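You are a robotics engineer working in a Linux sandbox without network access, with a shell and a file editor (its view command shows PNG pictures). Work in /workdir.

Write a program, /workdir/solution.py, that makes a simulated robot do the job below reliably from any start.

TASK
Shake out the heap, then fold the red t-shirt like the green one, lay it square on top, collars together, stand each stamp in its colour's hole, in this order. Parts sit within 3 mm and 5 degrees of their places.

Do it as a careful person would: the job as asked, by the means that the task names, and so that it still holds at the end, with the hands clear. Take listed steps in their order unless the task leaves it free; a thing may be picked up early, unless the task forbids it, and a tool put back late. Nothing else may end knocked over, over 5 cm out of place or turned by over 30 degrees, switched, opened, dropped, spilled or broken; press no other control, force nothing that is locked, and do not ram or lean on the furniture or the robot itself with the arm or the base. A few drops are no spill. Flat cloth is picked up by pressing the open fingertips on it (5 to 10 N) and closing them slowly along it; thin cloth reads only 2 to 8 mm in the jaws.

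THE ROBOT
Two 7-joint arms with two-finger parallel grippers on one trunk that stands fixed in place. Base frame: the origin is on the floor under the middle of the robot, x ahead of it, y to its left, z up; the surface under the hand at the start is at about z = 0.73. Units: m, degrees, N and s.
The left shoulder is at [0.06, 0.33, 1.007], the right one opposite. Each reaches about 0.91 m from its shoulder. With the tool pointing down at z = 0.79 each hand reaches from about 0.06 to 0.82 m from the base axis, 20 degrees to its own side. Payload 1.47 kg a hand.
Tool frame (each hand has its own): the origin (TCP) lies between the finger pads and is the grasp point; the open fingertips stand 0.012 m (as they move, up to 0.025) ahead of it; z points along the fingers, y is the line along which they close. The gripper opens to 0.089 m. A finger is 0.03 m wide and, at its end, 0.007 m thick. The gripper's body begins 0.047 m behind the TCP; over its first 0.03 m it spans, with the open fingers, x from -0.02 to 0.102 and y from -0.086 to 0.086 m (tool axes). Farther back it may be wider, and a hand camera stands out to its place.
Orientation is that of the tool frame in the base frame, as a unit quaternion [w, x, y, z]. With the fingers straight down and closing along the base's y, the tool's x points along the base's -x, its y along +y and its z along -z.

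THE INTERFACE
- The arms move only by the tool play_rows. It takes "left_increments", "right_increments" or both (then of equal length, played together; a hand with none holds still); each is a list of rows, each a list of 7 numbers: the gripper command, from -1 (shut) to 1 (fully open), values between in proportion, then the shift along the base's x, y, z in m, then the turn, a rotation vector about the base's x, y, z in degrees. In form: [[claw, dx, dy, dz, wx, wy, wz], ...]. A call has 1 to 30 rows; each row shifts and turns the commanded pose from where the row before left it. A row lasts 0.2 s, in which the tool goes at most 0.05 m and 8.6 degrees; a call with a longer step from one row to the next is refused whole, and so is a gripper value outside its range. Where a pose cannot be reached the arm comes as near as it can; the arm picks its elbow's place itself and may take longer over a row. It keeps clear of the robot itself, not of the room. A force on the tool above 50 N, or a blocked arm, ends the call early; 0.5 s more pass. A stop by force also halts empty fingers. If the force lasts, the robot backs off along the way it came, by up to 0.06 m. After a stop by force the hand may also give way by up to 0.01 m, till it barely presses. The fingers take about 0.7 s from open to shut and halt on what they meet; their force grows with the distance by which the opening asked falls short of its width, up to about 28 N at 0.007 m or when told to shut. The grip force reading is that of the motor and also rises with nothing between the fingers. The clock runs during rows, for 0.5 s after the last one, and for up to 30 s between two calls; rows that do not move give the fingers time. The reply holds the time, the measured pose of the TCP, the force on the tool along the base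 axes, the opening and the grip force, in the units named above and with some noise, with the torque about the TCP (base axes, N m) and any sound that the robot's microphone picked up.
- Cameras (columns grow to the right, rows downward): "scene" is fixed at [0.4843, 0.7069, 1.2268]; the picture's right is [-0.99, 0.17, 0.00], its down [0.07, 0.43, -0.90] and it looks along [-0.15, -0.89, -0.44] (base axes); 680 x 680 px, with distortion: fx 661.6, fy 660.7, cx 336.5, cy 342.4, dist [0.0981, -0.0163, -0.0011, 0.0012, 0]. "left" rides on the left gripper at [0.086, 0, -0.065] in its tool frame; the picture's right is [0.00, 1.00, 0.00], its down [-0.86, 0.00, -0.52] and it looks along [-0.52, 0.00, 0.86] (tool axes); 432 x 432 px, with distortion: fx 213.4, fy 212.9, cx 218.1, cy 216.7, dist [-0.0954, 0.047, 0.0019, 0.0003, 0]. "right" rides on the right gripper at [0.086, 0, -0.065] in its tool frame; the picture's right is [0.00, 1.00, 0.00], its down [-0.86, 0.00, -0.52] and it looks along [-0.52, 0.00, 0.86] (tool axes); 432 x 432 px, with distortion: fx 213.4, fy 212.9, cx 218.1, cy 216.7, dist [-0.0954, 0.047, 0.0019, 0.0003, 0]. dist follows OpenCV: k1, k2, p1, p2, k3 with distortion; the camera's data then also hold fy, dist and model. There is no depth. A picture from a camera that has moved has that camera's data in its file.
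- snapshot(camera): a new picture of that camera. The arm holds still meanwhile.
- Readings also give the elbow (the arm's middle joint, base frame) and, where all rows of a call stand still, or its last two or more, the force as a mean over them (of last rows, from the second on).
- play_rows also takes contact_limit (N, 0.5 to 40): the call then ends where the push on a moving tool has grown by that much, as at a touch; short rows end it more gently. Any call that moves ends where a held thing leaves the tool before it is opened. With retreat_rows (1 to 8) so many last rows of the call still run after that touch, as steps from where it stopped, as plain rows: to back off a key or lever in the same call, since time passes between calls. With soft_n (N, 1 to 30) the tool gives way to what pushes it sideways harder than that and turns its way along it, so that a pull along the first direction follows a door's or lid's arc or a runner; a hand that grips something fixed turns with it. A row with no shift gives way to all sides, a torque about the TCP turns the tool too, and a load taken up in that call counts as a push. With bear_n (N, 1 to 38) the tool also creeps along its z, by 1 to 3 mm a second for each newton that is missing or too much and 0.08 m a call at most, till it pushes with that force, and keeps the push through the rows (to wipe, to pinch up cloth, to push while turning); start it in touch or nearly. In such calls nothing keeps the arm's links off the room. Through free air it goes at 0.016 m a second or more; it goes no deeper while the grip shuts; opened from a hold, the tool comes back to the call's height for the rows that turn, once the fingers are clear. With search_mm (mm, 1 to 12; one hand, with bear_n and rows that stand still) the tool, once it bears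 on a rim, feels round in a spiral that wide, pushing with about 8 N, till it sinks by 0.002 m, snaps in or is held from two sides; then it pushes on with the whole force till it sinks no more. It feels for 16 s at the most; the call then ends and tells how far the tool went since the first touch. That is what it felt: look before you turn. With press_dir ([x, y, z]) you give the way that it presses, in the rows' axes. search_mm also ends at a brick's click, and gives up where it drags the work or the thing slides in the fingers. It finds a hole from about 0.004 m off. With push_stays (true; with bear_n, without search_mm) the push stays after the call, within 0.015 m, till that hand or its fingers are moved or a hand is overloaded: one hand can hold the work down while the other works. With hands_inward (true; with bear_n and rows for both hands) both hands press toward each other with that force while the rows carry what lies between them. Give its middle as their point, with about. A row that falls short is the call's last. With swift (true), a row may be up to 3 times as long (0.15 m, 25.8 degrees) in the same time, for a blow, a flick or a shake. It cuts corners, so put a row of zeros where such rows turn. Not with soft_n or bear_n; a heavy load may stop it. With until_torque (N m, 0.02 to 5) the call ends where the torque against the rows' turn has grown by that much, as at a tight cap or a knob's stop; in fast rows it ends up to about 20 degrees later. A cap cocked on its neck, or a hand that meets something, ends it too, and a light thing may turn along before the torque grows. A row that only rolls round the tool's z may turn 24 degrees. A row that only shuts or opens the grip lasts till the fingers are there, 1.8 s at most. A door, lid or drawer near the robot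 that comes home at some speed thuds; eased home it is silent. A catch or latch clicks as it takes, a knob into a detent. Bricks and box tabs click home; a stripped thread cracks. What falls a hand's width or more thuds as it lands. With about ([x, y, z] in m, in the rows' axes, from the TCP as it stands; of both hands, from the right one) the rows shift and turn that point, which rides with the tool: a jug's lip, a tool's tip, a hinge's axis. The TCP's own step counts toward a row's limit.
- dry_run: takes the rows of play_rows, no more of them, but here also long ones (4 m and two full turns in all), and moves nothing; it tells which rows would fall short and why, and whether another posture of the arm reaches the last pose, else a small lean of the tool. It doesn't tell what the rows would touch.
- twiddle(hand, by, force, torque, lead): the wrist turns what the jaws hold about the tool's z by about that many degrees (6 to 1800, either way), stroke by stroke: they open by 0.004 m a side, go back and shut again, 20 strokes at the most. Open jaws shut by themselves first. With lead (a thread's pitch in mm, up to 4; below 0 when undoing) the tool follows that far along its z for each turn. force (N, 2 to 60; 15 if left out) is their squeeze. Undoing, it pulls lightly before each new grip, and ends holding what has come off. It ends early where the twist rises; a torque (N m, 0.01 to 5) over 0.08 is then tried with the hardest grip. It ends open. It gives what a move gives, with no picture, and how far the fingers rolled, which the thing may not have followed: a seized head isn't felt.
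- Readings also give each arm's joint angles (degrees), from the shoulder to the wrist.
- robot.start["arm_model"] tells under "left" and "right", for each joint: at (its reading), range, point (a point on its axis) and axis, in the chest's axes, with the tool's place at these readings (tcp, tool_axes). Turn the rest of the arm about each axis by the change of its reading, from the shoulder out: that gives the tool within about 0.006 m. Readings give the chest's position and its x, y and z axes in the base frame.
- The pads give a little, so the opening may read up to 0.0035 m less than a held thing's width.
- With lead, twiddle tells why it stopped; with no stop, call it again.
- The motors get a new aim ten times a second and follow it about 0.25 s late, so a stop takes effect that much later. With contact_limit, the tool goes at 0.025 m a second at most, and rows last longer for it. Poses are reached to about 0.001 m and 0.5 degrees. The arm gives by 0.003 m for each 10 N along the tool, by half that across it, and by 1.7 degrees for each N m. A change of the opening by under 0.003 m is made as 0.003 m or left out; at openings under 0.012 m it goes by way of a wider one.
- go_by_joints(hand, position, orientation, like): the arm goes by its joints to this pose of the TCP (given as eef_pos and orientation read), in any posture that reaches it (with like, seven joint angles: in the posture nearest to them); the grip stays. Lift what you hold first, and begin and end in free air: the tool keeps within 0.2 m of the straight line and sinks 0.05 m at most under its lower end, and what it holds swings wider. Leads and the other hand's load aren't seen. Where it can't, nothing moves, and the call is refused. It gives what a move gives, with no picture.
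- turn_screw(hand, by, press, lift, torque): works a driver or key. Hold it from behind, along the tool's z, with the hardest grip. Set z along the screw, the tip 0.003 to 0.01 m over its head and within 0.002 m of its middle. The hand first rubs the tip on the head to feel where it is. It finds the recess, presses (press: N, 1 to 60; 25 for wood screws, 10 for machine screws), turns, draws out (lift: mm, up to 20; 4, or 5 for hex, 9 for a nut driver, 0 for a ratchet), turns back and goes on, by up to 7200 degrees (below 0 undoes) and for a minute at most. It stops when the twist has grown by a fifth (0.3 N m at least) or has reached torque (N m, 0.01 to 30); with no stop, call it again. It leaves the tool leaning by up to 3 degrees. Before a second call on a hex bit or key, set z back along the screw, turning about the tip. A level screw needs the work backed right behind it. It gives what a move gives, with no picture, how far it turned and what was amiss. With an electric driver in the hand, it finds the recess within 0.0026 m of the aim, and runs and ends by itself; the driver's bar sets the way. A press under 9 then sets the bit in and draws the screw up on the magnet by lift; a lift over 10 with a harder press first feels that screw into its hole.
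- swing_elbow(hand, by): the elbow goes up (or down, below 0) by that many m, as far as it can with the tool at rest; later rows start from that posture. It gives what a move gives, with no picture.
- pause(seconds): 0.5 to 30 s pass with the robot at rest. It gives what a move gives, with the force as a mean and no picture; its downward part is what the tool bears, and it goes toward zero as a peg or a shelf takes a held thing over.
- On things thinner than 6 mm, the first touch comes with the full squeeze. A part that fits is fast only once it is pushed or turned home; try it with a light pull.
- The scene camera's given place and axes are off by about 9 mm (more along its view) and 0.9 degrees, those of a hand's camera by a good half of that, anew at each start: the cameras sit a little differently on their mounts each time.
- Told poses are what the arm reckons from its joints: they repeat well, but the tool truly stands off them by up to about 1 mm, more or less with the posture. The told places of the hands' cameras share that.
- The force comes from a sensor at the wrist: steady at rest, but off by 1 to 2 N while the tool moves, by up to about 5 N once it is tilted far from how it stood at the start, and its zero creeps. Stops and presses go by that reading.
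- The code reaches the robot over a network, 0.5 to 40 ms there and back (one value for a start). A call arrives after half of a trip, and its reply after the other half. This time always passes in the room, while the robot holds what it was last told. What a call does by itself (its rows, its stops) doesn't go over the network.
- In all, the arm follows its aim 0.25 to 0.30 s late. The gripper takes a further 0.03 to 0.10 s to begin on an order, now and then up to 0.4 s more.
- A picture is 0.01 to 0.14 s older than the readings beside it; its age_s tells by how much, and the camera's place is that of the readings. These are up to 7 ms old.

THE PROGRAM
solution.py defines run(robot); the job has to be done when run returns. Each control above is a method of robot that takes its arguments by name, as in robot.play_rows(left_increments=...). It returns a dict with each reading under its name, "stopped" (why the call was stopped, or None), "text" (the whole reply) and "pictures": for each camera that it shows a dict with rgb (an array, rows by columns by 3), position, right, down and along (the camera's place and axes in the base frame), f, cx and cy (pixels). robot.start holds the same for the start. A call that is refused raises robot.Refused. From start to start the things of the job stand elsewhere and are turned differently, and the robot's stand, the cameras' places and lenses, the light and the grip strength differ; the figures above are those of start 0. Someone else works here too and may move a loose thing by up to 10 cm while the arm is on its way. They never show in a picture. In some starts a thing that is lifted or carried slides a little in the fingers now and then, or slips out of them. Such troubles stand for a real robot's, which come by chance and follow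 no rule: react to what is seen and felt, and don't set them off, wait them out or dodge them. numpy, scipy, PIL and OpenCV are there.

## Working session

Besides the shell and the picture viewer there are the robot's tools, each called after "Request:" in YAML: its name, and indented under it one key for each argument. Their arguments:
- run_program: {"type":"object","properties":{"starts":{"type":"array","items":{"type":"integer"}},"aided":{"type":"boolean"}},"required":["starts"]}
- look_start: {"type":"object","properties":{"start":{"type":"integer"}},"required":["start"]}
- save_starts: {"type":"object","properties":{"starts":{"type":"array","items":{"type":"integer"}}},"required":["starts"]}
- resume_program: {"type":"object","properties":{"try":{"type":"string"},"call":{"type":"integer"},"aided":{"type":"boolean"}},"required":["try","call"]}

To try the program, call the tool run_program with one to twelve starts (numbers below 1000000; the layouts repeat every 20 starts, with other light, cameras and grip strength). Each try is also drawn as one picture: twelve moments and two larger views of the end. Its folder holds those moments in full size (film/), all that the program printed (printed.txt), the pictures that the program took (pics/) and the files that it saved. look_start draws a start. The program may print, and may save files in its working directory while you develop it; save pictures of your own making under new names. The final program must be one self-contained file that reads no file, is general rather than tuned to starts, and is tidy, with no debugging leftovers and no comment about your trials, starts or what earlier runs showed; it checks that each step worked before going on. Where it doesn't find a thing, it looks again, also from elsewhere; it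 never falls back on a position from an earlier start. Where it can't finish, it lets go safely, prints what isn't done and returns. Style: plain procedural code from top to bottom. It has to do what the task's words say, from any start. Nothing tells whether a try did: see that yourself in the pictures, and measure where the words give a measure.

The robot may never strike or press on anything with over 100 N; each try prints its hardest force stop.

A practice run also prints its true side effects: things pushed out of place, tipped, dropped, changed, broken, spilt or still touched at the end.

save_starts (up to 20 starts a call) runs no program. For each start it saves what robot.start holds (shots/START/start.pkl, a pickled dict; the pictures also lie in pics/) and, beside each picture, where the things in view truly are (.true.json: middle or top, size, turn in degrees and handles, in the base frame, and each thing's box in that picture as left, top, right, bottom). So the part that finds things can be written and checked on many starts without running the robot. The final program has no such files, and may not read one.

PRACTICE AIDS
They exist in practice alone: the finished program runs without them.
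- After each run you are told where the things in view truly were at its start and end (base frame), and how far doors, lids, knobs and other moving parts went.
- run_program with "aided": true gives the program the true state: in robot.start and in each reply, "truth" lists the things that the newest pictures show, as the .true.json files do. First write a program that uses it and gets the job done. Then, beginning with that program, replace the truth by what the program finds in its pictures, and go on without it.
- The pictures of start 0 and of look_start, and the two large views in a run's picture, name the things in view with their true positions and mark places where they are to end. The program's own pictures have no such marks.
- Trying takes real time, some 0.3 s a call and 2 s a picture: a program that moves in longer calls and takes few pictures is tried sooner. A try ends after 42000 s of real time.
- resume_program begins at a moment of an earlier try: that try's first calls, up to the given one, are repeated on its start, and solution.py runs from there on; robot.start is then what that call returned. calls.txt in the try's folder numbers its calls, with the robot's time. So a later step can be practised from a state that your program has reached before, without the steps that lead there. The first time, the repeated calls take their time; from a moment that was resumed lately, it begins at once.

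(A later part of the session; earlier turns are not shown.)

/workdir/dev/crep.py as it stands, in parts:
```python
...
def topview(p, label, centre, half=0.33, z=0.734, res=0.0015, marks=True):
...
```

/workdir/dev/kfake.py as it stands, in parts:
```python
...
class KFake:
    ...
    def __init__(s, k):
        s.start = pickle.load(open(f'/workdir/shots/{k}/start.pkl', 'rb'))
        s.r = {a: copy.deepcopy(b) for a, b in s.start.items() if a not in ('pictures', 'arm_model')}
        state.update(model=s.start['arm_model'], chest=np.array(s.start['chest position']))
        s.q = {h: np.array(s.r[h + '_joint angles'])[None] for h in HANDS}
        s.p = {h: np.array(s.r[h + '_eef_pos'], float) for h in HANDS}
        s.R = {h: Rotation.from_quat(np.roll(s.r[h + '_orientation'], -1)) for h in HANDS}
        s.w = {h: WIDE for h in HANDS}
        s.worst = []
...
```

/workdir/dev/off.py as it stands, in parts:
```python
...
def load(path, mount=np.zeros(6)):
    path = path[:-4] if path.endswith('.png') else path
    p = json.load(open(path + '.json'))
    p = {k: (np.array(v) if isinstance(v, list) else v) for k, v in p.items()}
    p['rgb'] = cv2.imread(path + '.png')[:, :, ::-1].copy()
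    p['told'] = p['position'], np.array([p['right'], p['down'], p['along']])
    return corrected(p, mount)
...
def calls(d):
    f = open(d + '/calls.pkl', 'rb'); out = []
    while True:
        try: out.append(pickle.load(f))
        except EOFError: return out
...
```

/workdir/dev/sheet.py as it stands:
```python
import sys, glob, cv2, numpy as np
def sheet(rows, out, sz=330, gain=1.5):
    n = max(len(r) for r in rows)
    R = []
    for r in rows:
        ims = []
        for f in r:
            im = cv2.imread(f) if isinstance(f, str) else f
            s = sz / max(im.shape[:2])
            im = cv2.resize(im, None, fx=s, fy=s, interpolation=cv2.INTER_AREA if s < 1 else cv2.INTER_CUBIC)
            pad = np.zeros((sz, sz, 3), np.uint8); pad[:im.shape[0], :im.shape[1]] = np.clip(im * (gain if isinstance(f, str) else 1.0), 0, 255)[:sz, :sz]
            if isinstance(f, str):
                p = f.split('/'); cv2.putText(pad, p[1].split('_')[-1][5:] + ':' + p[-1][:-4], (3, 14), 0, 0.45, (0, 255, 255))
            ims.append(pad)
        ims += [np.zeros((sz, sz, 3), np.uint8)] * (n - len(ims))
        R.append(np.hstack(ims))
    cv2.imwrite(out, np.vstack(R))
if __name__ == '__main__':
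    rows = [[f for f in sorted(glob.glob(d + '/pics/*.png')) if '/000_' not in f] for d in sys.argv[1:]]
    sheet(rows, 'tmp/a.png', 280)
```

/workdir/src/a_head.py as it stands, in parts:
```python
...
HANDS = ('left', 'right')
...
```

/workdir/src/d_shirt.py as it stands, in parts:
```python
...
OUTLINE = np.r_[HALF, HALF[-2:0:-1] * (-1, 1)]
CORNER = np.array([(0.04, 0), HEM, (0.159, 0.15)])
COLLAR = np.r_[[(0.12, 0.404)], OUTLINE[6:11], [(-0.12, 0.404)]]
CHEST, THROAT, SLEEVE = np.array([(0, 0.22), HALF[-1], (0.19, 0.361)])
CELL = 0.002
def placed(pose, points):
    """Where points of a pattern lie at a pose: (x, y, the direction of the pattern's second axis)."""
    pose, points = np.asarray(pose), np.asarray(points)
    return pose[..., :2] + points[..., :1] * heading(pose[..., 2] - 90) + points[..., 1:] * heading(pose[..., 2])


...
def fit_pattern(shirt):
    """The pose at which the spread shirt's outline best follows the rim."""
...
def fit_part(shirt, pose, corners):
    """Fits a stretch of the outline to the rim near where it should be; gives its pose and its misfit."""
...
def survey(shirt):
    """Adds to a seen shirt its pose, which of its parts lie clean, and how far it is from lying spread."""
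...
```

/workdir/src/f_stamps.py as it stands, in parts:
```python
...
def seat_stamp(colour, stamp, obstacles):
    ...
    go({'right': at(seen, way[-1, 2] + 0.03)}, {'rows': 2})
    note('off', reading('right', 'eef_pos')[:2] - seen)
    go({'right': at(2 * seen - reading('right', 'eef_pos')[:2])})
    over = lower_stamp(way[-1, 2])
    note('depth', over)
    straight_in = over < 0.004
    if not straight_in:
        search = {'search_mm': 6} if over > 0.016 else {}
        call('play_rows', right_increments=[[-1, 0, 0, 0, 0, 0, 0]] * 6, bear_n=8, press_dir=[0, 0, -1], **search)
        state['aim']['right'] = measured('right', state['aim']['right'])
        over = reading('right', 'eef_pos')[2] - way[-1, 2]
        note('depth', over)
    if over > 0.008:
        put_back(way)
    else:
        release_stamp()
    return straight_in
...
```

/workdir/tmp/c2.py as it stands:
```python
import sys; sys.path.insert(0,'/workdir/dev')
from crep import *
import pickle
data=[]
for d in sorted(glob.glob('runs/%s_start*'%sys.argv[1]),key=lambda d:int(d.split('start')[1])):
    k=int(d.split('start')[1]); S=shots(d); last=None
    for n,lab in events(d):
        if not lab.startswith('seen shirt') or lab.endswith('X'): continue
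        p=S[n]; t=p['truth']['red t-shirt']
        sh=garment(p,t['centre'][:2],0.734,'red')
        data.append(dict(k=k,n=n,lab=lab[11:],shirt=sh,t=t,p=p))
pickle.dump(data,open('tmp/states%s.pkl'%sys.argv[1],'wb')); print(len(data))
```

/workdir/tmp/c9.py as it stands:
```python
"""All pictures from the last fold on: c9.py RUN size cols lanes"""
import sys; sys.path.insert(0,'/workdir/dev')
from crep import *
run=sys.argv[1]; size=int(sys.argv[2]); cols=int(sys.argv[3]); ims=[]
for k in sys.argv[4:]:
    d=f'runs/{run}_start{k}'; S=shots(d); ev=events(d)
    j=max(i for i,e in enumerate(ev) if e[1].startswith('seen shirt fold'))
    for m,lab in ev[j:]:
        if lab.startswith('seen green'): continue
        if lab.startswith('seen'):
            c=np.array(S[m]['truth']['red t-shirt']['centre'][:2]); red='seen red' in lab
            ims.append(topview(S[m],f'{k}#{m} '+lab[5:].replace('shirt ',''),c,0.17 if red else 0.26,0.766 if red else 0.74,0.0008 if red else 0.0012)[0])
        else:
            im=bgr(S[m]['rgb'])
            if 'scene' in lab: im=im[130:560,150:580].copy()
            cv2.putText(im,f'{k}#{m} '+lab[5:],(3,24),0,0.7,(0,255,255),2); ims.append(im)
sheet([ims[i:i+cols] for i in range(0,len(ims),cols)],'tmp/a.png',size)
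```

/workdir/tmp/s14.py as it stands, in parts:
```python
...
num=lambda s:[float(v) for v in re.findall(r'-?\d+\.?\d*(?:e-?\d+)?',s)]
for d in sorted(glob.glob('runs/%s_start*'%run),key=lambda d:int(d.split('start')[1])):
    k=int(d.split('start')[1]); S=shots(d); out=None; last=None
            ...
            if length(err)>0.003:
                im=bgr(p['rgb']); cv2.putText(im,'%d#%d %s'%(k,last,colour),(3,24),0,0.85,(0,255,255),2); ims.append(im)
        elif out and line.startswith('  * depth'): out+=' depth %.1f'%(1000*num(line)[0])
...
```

View /workdir/tmp/a.png

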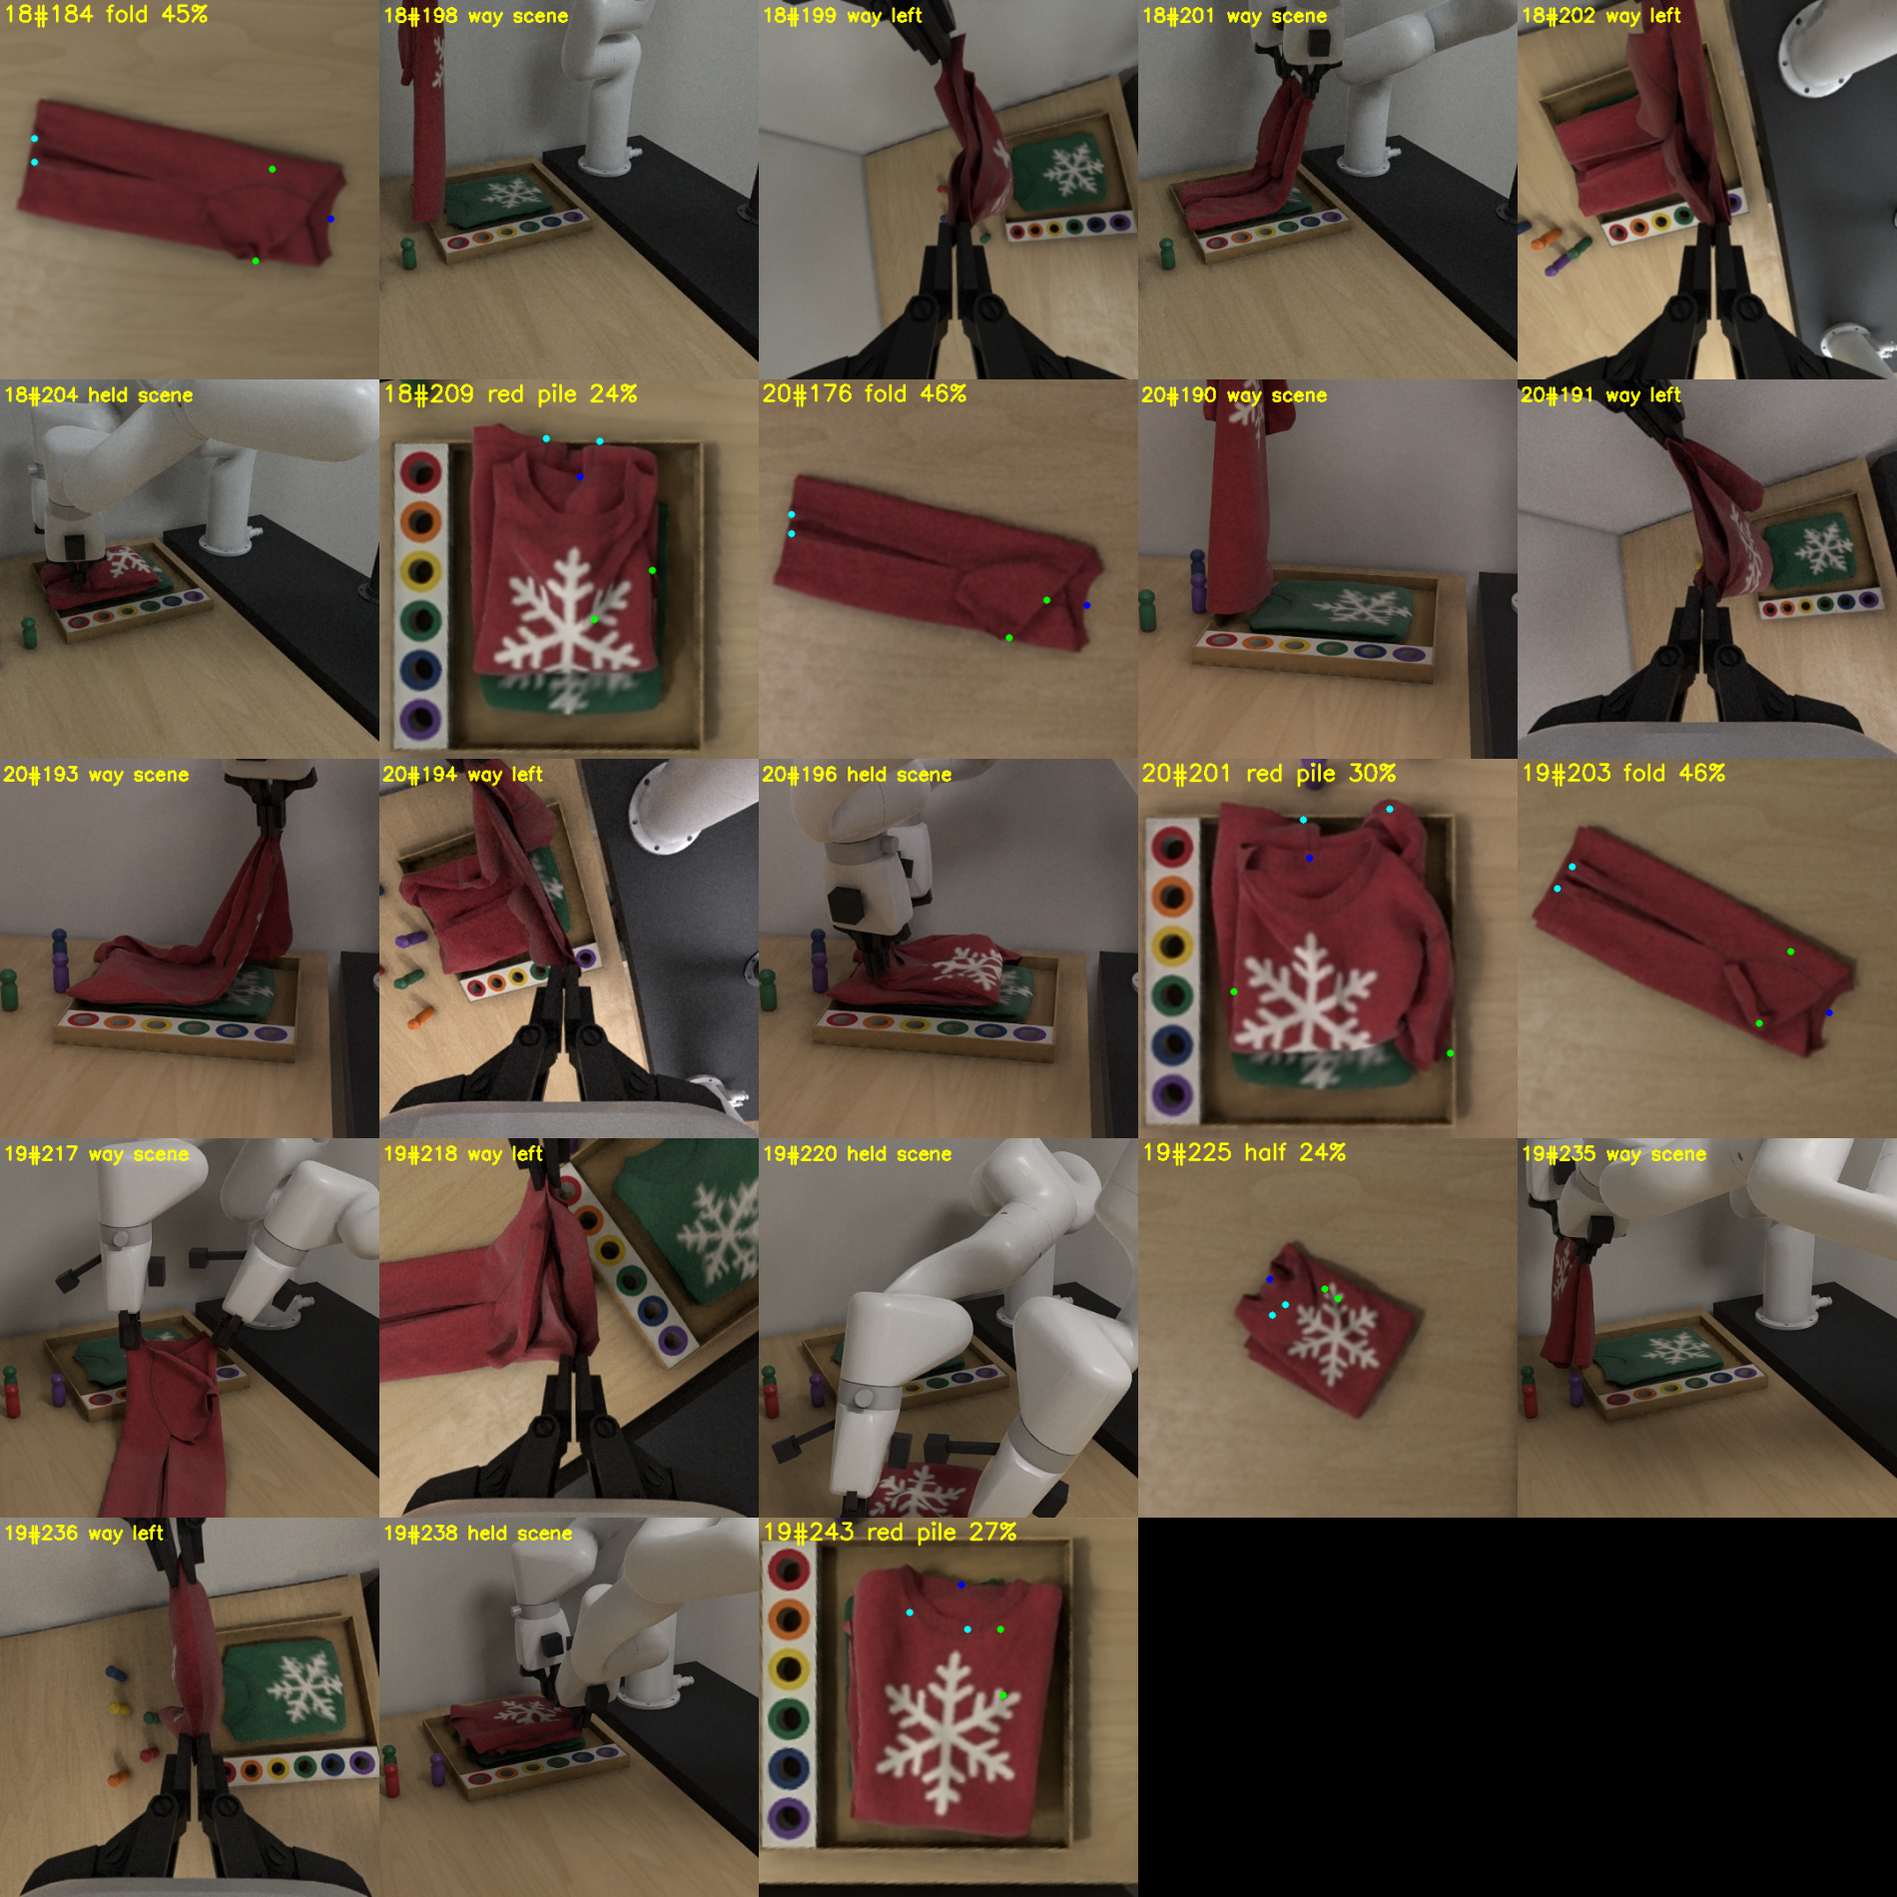

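```bash
cd /workdir && for k in 11 12 15 17 18 19 20; do echo == $k; awk '/\* PILE/{f=1} /\* LAID/{f=0} f' runs/012_start$k/log.txt | grep -v "\* look\|SNAP\|go_by_joints\|stops so far\|TRUE\|PEEK\|SEEN\|w=0.088" | sed 's/ J=\[[^]]*\]//g' | cut -c1-220 | head -14; done
```

```text
== 11
  * PILE (array([ 0.3659, -0.2682,  0.    ]), array([0.176, 0.214]))
  * option 0.0211 0.0562 {'left': (array([   0.341 ,    0.0515,    0.7598, -197.5256,   26.7003,   -8.4317,    0.036 ]), array([-54., -22.,  35., 113.,  13.,  86., -40.])), 'right': (array([  0.5148,   0.0944,   0.7592, 
#215 play_rows n=12 t=419.9 dt=3.8 real=3 | l [0.3406 0.0514 0.8466] w=0.0359 F=[0.2, 0.7, 0.5] | r [0.5151 0.0942 0.8464] w=0.0359 F=[0.0, -0.3, -0.8]
  * differ left 0.0059
  * differ right 0.0118
#218 play_rows n=4 t=421.5 dt=1.6 real=18 | l [0.341  0.0506 0.7601] w=0.0359 F=[0.5, 0.7, 0.4] | r [0.5153 0.0937 0.759 ] w=0.0359 F=[0.3, -0.4, -0.3]
#219 play_rows n=5 t=422.6 dt=1.1 real=34 | l [0.3409 0.0509 0.7624] w=0.0 F=[0.3, 0.4, 0.5] | r [0.5152 0.0932 0.7607] w=0.0 F=[0.2, 0.0, -0.7]
   > stopped in row 4 (left hand): the held thing left the tool; the commanded pose is now the measured one
#220 play_rows n=3 t=424.2 dt=1.6 real=31 | l [0.3409 0.0509 0.7624] w=0.0399 F=[0.3, 0.4, 0.4] | r [0.5152 0.0933 0.7608] w=0.0399 F=[0.2, 0.1, -0.8]
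  * STEP pile False
== 12
  * PILE (array([ 0.3676, -0.2684,  0.    ]), array([0.176, 0.216]))
  * option 0.0 0.0312 {'left': (array([   0.3845,    0.125 ,    0.7598, -210.7435,   24.065 ,  -14.3135,    0.036 ]), array([-76., -31.,  48., 112.,  22.,  90., -62.])), 'right': (array([   0.529 ,    0.0973,    0.757 , 
#234 play_rows n=12 t=446.7 dt=3.0 real=2 | l [0.384  0.125  0.8465] w=0.0357 F=[-0.1, 0.3, 0.3] | r [0.5284 0.0972 0.8444] w=0.0357 F=[0.5, -0.3, -0.7]
  * differ left 0.0118
  * differ right 0.0888
#237 play_rows n=4 t=448.3 dt=1.6 real=19 | l [0.3837 0.1249 0.7601] w=0.0357 F=[0.2, -0.2, 0.1] | r [0.5287 0.0966 0.7574] w=0.0357 F=[0.4, -0.2, 1.0]
#238 play_rows n=5 t=449.9 dt=1.6 real=47 | l [0.3837 0.1252 0.7719] w=0.0 F=[0.4, -0.1, 0.3] | r [0.5286 0.0966 0.7693] w=0.0023 F=[0.4, -0.3, -0.7]
#239 play_rows n=3 t=451.5 dt=1.6 real=47 | l [0.3837 0.1252 0.7718] w=0.0399 F=[0.3, -0.1, 0.4]
#241 play_rows n=3 t=455.6 dt=1.5 real=36 | r [0.529  0.0968 0.7696] w=0.0395 F=[0.4, -0.5, -0.6]
  * STEP half False
  * FOLDED 0 False (array([   0.4924,    0.2149, -106.6992]), array([0.1471, 0.4391]))
  * option 0.0218 0.0729 {'left': (array([   0.396 ,    0.1424,    0.7612, -212.6992,   11.7813,   -7.5632,    0.036 ]), array([-10., -17.,   0., 113.,   0.,  85., -43.])), 'right': (array([   0.505 ,    0.0131,    0.759
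#249 play_rows n=11 t=473.3 dt=2.7 real=2 | l [0.3948 0.1426 0.8463] w=0.0361 F=[0.1, -0.3, 0.2] | r [0.5044 0.0136 0.8435] w=0.0365 F=[0.4, -0.4, -0.7]
  * differ left 0.0059
== 15
  * PILE (array([ 0.3672, -0.2688,  0.    ]), array([0.178, 0.216]))
  * option 0.018 0.0656 {'left': (array([   0.3633,    0.0809,    0.7598, -216.2288,   22.5866,  -16.5483,    0.036 ]), array([-54., -22.,  35., 113.,  13.,  86., -59.])), 'right': (array([   0.4973,    0.0194,    0.757 
#230 play_rows n=11 t=443.5 dt=2.7 real=2 | l [0.3637 0.0808 0.8466] w=0.0363 F=[0.1, 0.4, 0.2] | r [0.4973 0.0197 0.8441] w=0.0356 F=[0.3, -0.1, 0.1]
  * differ left 0.0118
  * differ right 0.0651
#233 play_rows n=4 t=445.1 dt=1.6 real=20 | l [0.3637 0.0803 0.7613] w=0.0363 F=[0.5, -0.2, 4.0] | r [0.4978 0.0203 0.759 ] w=0.0356 F=[0.6, 0.2, 3.1]
#234 play_rows n=5 t=447.2 dt=2.1 real=70 | l [0.364  0.0805 0.772 ] w=0.0 F=[0.2, 0.4, 0.1] | r [0.4977 0.0199 0.7689] w=0.0033 F=[0.4, 0.0, -0.1]
#235 play_rows n=3 t=448.8 dt=1.6 real=43 | l [0.3641 0.0805 0.772 ] w=0.04 F=[0.1, 0.5, 0.2]
#236 play_rows n=11 t=449.9 dt=1.1 real=29 | l [0.3636 0.0812 0.8491] w=0.04 F=[0.4, 0.4, 0.3]
   > left hand out of reach, approached as far as the arm can: row 2 (row 2: the arm would meet the other arm; short by 0.011 m and 0.0 degrees)
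#237 play_rows n=3 t=451.6 dt=1.7 real=38 | r [0.4976 0.0201 0.769 ] w=0.0405 F=[0.5, 0.0, 0.0]
  * STEP half False
  * FOLDED 0 False (array([  0.5231,   0.2171, 242.5109]), array([0.1679, 0.4435]))
  * option 0.024 0.0857 {'left': (array([  0.3567,   0.069 ,   0.7618, 144.5109,  22.7983, -16.2553,   0.036 ]), array([-10., -17.,   0., 113.,  -0.,  85., -46.])), 'right': (array([  0.4928,   0.0118,   0.759 , 152.5109
== 17
  * PILE (array([  0.3641,  -0.2678, -90.    ]), array([0.214, 0.178]))
  * option 0.0325 0.1078 {'left': (array([   0.4239,    0.1434,    0.7598, -256.4296,    6.5699,  -27.2183,    0.036 ]), array([-10., -17.,   0., 113.,  -0.,  85., -87.])), 'right': (array([   0.505 ,    0.0001,    0.757
#234 play_rows n=11 t=438.2 dt=2.7 real=2 | l [0.4233 0.1436 0.8476] w=0.0363 F=[-0.2, 1.9, 1.5] | r [ 0.5048 -0.0002  0.8435] w=0.036 F=[-0.2, -0.2, 0.4]
  * differ left 0.0414
  * differ right 0.0592
#237 play_rows n=4 t=439.8 dt=1.6 real=16 | l [0.4249 0.1433 0.7622] w=0.0363 F=[-0.8, 2.6, 6.5] | r [ 0.5048 -0.0007  0.7581] w=0.036 F=[0.3, -0.3, 3.4]
#238 play_rows n=5 t=441.4 dt=1.6 real=47 | l [0.4234 0.1433 0.7718] w=0.002 F=[-0.1, 2.8, 1.6] | r [0.5044 0.0001 0.7683] w=0.002 F=[-0.2, 0.4, 0.5]
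#239 play_rows n=6 t=443.3 dt=1.9 real=50 | l [0.3768 0.0674 0.8871] w=0.002 F=[-0.1, 2.1, 1.2] | r [ 0.4579 -0.0768  0.8836] w=0.002 F=[-0.2, 0.4, 0.3]
#242 play_rows n=11 t=446.9 dt=3.6 real=99 | l [0.5562 0.3609 0.7813] w=0.002 F=[0.0, 1.9, 1.3] | r [0.6287 0.2099 0.7814] w=0.002 F=[-0.9, 0.5, 1.1]
#244 play_rows n=4 t=448.6 dt=1.7 real=45 | l [0.5694 0.3826 0.7811] w=0.0281 F=[0.0, 2.1, 1.7] | r [0.6424 0.2307 0.781 ] w=0.0281 F=[-1.1, 0.7, 0.8]
  * STEP half True
  * FOLDED 0 True (array([   0.5517,    0.2083, -124.2611]), array([0.1935, 0.2427]))
  * option -0.0152 0.0022 {'left': (array([  0.4507,   0.1655,   0.759 , -79.2611,   0.    ,  -0.    ,   0.036 ]), array([-10., -17.,  -0., 113.,  -0.,  85.,  90.])), 'right': (array([  0.5593,   0.0743,   0.7612,  -5.26
  * STEP pile None
== 18
  * PILE (array([ 0.3671, -0.2673,  0.    ]), array([0.178, 0.216]))
  * option 0.0061 0.0658 {'left': (array([  0.3788,   0.0365,   0.7592, 152.0092,  12.3623,  -6.5706,   0.036 ]), array([-10., -18.,   0., 113.,  -0.,  85., -38.])), 'right': (array([  0.5156,  -0.0011,   0.757 , 168.009
#192 play_rows n=12 t=377.1 dt=3.0 real=2 | l [0.3787 0.0364 0.8457] w=0.036 F=[0.0, -0.1, -0.8] | r [ 0.5161 -0.0011  0.8438] w=0.0364 F=[-0.1, 0.2, 0.1]
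  * differ left 0.0355
  * differ right 0.0533
#195 play_rows n=4 t=378.9 dt=1.8 real=19 | l [0.3795 0.0361 0.7593] w=0.036 F=[0.0, 0.7, 0.5] | r [ 0.5167 -0.0009  0.7587] w=0.0364 F=[-0.4, 0.2, 3.1]
#196 play_rows n=5 t=381.0 dt=2.1 real=70 | l [0.3793 0.0357 0.7712] w=0.0023 F=[-0.1, 0.4, -0.9] | r [ 0.5156 -0.0013  0.7686] w=0.0023 F=[-0.1, 0.7, 0.0]
#197 play_rows n=23 t=386.2 dt=5.2 real=143 | l [ 0.4747 -0.186   1.2007] w=0.0023 F=[-0.4, 0.5, -1.3] | r [ 0.4734 -0.3351  1.1985] w=0.0023 F=[0.1, 0.4, 0.0]
#200 play_rows n=7 t=388.3 dt=2.1 real=54 | l [ 0.2721 -0.1948  1.0006] w=0.0023 F=[0.4, 0.0, -1.0] | r [ 0.2665 -0.3351  1.0003] w=0.0023 F=[0.5, 0.7, 0.3]
#203 play_rows n=7 t=390.5 dt=2.2 real=77 | l [ 0.4598 -0.1948  0.8112] w=0.0023 F=[-0.1, -0.1, -0.8] | r [ 0.4515 -0.3347  0.8092] w=0.0023 F=[-0.2, 0.5, 0.8]
#205 play_rows n=4 t=393.2 dt=2.7 real=90 | l [ 0.4847 -0.1961  0.8117] w=0.0283 F=[0.0, 0.2, -1.0] | r [ 0.4764 -0.3351  0.8086] w=0.0276 F=[-0.1, 0.4, 0.2]
  * STEP pile True
== 19
  * PILE (array([ 0.3683, -0.2693,  0.    ]), array([0.178, 0.216]))
  * option 0.019 0.0645 {'left': (array([   0.3655,    0.0835,    0.7598, -216.1416,   22.6117,  -16.5139,    0.036 ]), array([-54., -22.,  35., 113.,  13.,  86., -59.])), 'right': (array([   0.4944,    0.0125,    0.757 
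#211 play_rows n=11 t=398.9 dt=2.8 real=2 | l [0.3654 0.0836 0.8475] w=0.036 F=[0.3, 0.2, 0.4] | r [0.4945 0.0124 0.8437] w=0.036 F=[-0.3, 0.1, -0.1]
  * differ left 0.0414
  * differ right 0.1065
#214 play_rows n=4 t=400.5 dt=1.6 real=23 | l [0.3656 0.0829 0.7603] w=0.036 F=[0.1, 0.0, 0.6] | r [0.4954 0.0129 0.7592] w=0.036 F=[-1.3, 0.3, 4.9]
#215 play_rows n=5 t=402.1 dt=1.6 real=59 | l [0.3657 0.0835 0.7724] w=0.0021 F=[0.6, 0.0, 0.4] | r [0.4942 0.012  0.7684] w=0.0033 F=[-0.2, 0.1, 0.2]
#216 play_rows n=6 t=403.9 dt=1.8 real=60 | l [ 0.3123 -0.0154  0.8874] w=0.0021 F=[0.4, -0.2, 0.5] | r [ 0.4419 -0.0858  0.8835] w=0.0033 F=[-0.4, -0.1, -0.2]
#219 play_rows n=11 t=407.0 dt=3.1 real=118 | l [0.4746 0.2884 0.7811] w=0.0021 F=[1.1, -0.3, 0.7] | r [0.598  0.211  0.7802] w=0.0033 F=[-0.7, 0.0, 1.1]
#221 play_rows n=4 t=408.6 dt=1.6 real=59 | l [0.4868 0.31   0.781 ] w=0.0279 F=[0.2, 0.6, 0.4] | r [0.6097 0.2339 0.7805] w=0.0285 F=[-0.5, 0.0, 0.1]
  * STEP half True
  * FOLDED 0 True (array([   0.5032,    0.1821, -119.3578]), array([0.1668, 0.2282]))
  * option 0.0244 0.0755 {'left': (array([   0.3858,    0.1359,    0.7618, -217.3578,   22.2561,  -16.9901,    0.036 ]), array([-125.,   31.,  132.,  112.,  -22.,   90.,  -26.])), 'right': (array([   0.5124,    0.0608,  
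#229 play_rows n=11 t=427.5 dt=2.7 real=2 | l [0.3859 0.136  0.8468] w=0.0363 F=[0.2, 0.1, 0.6] | r [0.5127 0.0611 0.8433] w=0.036 F=[-0.4, -0.3, -0.1]
== 20
  * PILE (array([ 0.3665, -0.2685,  0.    ]), array([0.178, 0.216]))
  * option 0.0008 0.06 {'left': (array([  0.3786,   0.0374,   0.7592, 150.7595,  12.2161,  -6.8387,   0.036 ]), array([-10., -17.,  -0., 113.,  -0.,  85., -40.])), 'right': (array([  0.5178,   0.0112,   0.757 , 166.7595,
#184 play_rows n=12 t=360.5 dt=3.0 real=2 | l [0.3783 0.037  0.8459] w=0.0355 F=[-0.1, -0.6, 0.0] | r [0.5175 0.0109 0.8436] w=0.0364 F=[-0.5, -0.2, -0.1]
  * differ left 0.0296
  * differ right 0.071
#187 play_rows n=4 t=362.1 dt=1.6 real=18 | l [0.3793 0.0366 0.7596] w=0.0355 F=[0.1, -0.4, 1.3] | r [0.5186 0.0108 0.7587] w=0.0364 F=[-0.5, 0.1, 4.3]
#188 play_rows n=5 t=363.7 dt=1.6 real=50 | l [0.3789 0.0377 0.7705] w=0.002 F=[0.1, -0.9, -0.3] | r [0.5176 0.0104 0.7687] w=0.002 F=[-0.6, 0.2, 0.1]
#189 play_rows n=23 t=369.0 dt=5.3 real=177 | l [ 0.4686 -0.1867  1.2007] w=0.002 F=[-0.4, -0.5, -0.2] | r [ 0.4816 -0.3367  1.1991] w=0.0015 F=[-0.3, -0.3, 0.3]
#192 play_rows n=7 t=371.9 dt=2.9 real=113 | l [ 0.2657 -0.1958  1.0017] w=0.002 F=[-0.2, -0.5, -0.3] | r [ 0.2743 -0.3371  1.0004] w=0.0015 F=[0.0, 0.0, -0.1]
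#195 play_rows n=7 t=374.8 dt=2.9 real=105 | l [ 0.4541 -0.1954  0.8122] w=0.002 F=[-0.3, -0.8, 0.6] | r [ 0.4595 -0.3374  0.8092] w=0.0015 F=[-0.1, 0.0, 0.5]
#197 play_rows n=4 t=377.4 dt=2.6 real=87 | l [ 0.4781 -0.1954  0.8116] w=0.0281 F=[-0.4, -0.1, -0.1] | r [ 0.484  -0.3368  0.8091] w=0.0281 F=[-0.3, -0.4, 0.0]
  * STEP pile True
```

```bash
cd /workdir && cat > tmp/c10.py <<'EOF'
"""Pinch statistics."""
import sys,re; sys.path.insert(0,'/workdir/dev')
from off import *
rows=[]
for run in sys.argv[1:]:
  for d in sorted(glob.glob('runs/%s_start*'%run)):
    if not os.path.exists(d+'/calls.pkl'): continue
    cs=calls(d); steps={}; pend=[]; n=0
    for line in open(d+'/log.txt'):
        m=re.match(r'#(\d+) ',line)
        if m: n=int(m[1])
        if '* differ' in line: pend.append(n)
        if '* STEP' in line:
            if pend: steps[pend[-1]]=line.split()[2]
            pend=[]
    for n,step in steps.items():
        if n+1>=len(cs) or cs[n+1][0]!='play_rows': continue
        over=[c for c in cs[:n] if c[0]=='play_rows'][-1][2]; low,shut=cs[n][2],cs[n+1][2]
        for h in HANDS:
            if h+'_increments' in cs[n][1] and cs[n+1][1].get(h+'_increments',[[0]])[-1][0]==-1:
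                ax=Rotation.from_quat(np.roll(low[h+'_orientation'],-1)).as_matrix(); t=np.degrees(np.arccos(-ax[2,2]))
                tip=low[h+'_eef_pos'][2]-0.73-0.024*np.cos(np.radians(t))-0.012*np.sin(np.radians(t))
                rows.append((step,round(t),round(1000*tip,1),round(low[h+'_force'][2]-over[h+'_force'][2],1),round(1000*shut[h+'_width'],1),h[0],d[5:].replace('_start','/')))
for step in sorted({r[0] for r in rows}):
    R=[r for r in rows if r[0]==step]; a=np.array([r[1:5] for r in R])
    print(step,len(R),'tilt',np.percentile(a[:,0],[10,50,90]),'tip',np.percentile(a[:,1],[10,50,90]),'F',np.percentile(a[:,2],[10,50,90]),'w',np.percentile(a[:,3],[0,10,50,90,100]))
    for r in R:
        if r[4]<1.2 or step in('half','pile'): print('    ',*r[1:])
EOF
python3 tmp/c10.py 011 012; python3 tmp/c9.py 012 380 5 17 11 15
```

```text
/workdir/tmp/c10.py:21: RuntimeWarning: invalid value encountered in arccos
  ax=Rotation.from_quat(np.roll(low[h+'_orientation'],-1)).as_matrix(); t=np.degrees(np.arccos(-ax[2,2]))
Traceback (most recent call last):
  File "/workdir/tmp/c10.py", line 23, in <module>
    rows.append((step,round(t),round(1000*tip,1),round(low[h+'_force'][2]-over[h+'_force'][2],1),round(1000*shut[h+'_width'],1),h[0],d[5:].replace('_start','/')))
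                      ~~~~~^^^
ValueError: cannot convert float NaN to integer
```

View /workdir/tmp/a.png

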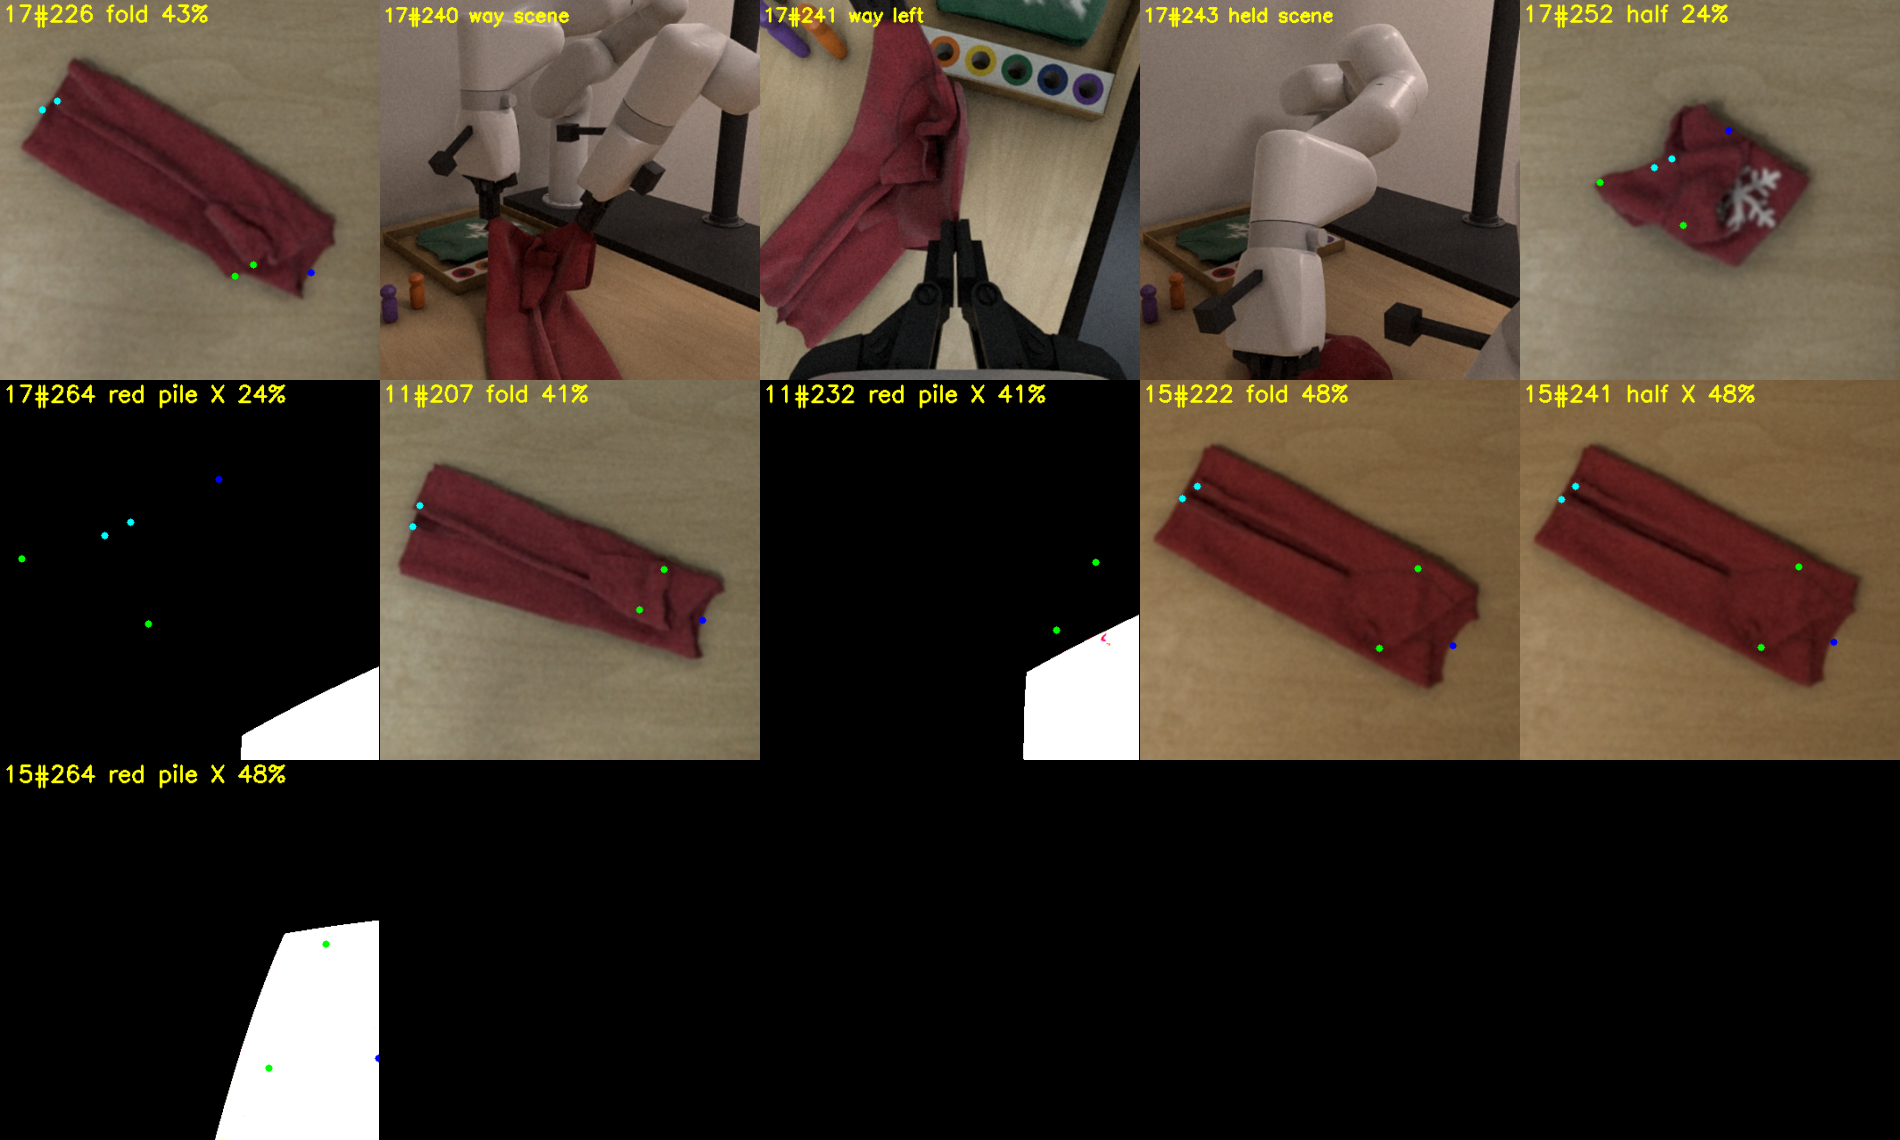

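```bash
cd /workdir && sed -i 's/np.arccos(-ax\[2,2\])/np.arccos(min(1,-ax[2,2]))/' tmp/c10.py && python3 tmp/c10.py 011 012
```

```text
corner 34 tilt [ 0.   0.  18.5] tip [2.7 3.3 4.6] F [1.45 2.9  4.87] w [2.   2.43 2.85 3.67 4.3 ]
diagonal 62 tilt [0. 0. 0.] tip [3.01 4.   4.89] F [2.31 3.85 5.7 ] w [1.9 2.3 2.9 3.2 7.1]
draw 16 tilt [0. 0. 0.] tip [2.35 2.5  2.75] F [2.05 2.6  3.2 ] w [1.9  2.35 2.8  3.1  3.7 ]
fold 28 tilt [0.  0.  4.6] tip [2.54 2.85 4.06] F [2.04 2.85 4.85] w [2.3 2.3 3.  3.6 4.6]
half 8 tilt [ 0. 14. 28.] tip [3.37 4.3  5.19] F [0.08 3.   5.  ] w [0.   0.   2.05 3.3  3.3 ]
     28 3.3 -0.2 0.0 l 012/12
     0 3.4 1.7 2.3 r 012/12
     28 4.5 3.8 0.0 l 012/15
     0 4.9 3.0 3.3 r 012/15
     28 5.4 5.0 2.0 l 012/17
     0 4.1 3.0 2.0 r 012/17
     28 3.5 0.2 2.1 l 012/19
     0 5.1 5.0 3.3 r 012/19
hem 28 tilt [ 0.   0.  17.3] tip [2.77 3.1  4.19] F [1.17 2.55 3.4 ] w [2.   2.24 2.7  3.76 4.3 ]
pile 12 tilt [ 0. 14. 28.] tip [3.12 4.9  5.69] F [0.13 1.3  4.26] w [0.   0.   2.15 5.79 7.6 ]
     28 3.3 -0.1 0.0 l 012/11
     14 2.8 0.5 0.0 r 012/11
     14 5.3 0.1 0.0 l 012/12
     0 5.1 0.4 7.6 r 012/12
     28 5.6 0.8 0.0 l 012/15
     0 5.6 1.9 3.3 r 012/15
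     14 3.1 1.3 2.3 l 012/18
     0 4.7 3.0 2.3 r 012/18
     28 5.7 1.4 3.9 l 012/19
     1 8.4 6.5 6.0 r 012/19
     14 3.4 1.3 2.0 l 012/20
     0 4.6 4.4 2.0 r 012/20
rope 62 tilt [0. 0. 0.] tip [3.5  4.45 5.8 ] F [0.81 4.45 6.59] w [1.6  2.12 2.75 3.2  4.8 ]
shoulders 14 tilt [ 0.  0. 30.] tip [3.   3.4  4.41] F [1.6  2.4  4.53] w [2.   2.4  2.8  3.92 4.8 ]
side 62 tilt [ 0.   0.  12.1] tip [2.51 3.   4.3 ] F [1.8  2.5  4.77] w [2.   2.31 2.95 3.58 4.2 ]
```

```bash
cd /workdir && python3 tmp/c2.py 012 && cat > tmp/c4.py <<'EOF'
import sys; sys.path.insert(0,'/workdir/dev')
from crep import *
data=pickle.load(open('tmp/states%s.pkl'%sys.argv[1],'rb')); ims=[]
for e in data:
    sh=e['shirt']; A=len(sh['cloth'])*CELL**2; lab=e['lab']; k=e['k']; n=e['n']
    if not eval(sys.argv[2]): continue
    pose=fit_pattern(sh); survey(sh)
    im,pix=topview(e['p'],'%d#%d %s'%(e['k'],e['n'],e['lab'][:4]),sh['cloth'].mean(0),0.3)
    cv2.polylines(im,[pix(placed(sh['pose'],OUTLINE))],True,(160,160,160))
    for c in (CORNER,CORNER*(-1,1),COLLAR):
        q,m=fit_part(sh,pose,c); cv2.polylines(im,[pix(placed(q,c))],False,(0,255,0) if m<0.003 else (0,200,255) if m<0.005 else (255,0,255),1)
        cv2.putText(im,'%.1f'%(m*1000),tuple(pix(placed(q,c.mean(0)[None]*0.8+0.2*CHEST))[0]-(20,0)),0,0.7,(255,255,255),2)
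    cv2.putText(im,'A=%.3f m=%.1f %.0f'%(A,min(99,1000*sh['misfit']),sh['pose'][2]%360),(3,390),0,0.8,(0,255,255),2); ims.append(im)
cols=int(sys.argv[3]); sheet([ims[i:i+cols] for i in range(0,len(ims),cols)],'tmp/a.png',1900//cols)
EOF
python3 tmp/c4.py 012 "lab=='side' or (k in (16,24,33) and A>0.085)" 5
```

```text
Traceback (most recent call last):
  File "/workdir/tmp/c2.py", line 6, in <module>
    k=int(d.split('start')[1]); S=shots(d); last=None
                                  ~~~~~^^^
  File "/workdir/dev/off.py", line 27, in shots
    cs = calls(d); files = [f for f in sorted(glob.glob(d + '/pics/*.png')) if '/000_' not in f]
  File "/workdir/dev/off.py", line 21, in calls
    f = open(d + '/calls.pkl', 'rb'); out = []
FileNotFoundError: [Errno 2] No such file or directory: 'runs/012_start21/calls.pkl'
Traceback (most recent call last):
  File "/workdir/tmp/c4.py", line 7, in <module>
    if not eval(sys.argv[1]): continue
           ~~~~^^^^^^^^^^^^^
  File "<string>", line 1
    012
    ^
SyntaxError: leading zeros in decimal integer literals are not permitted; use an 0o prefix for octal integers
```

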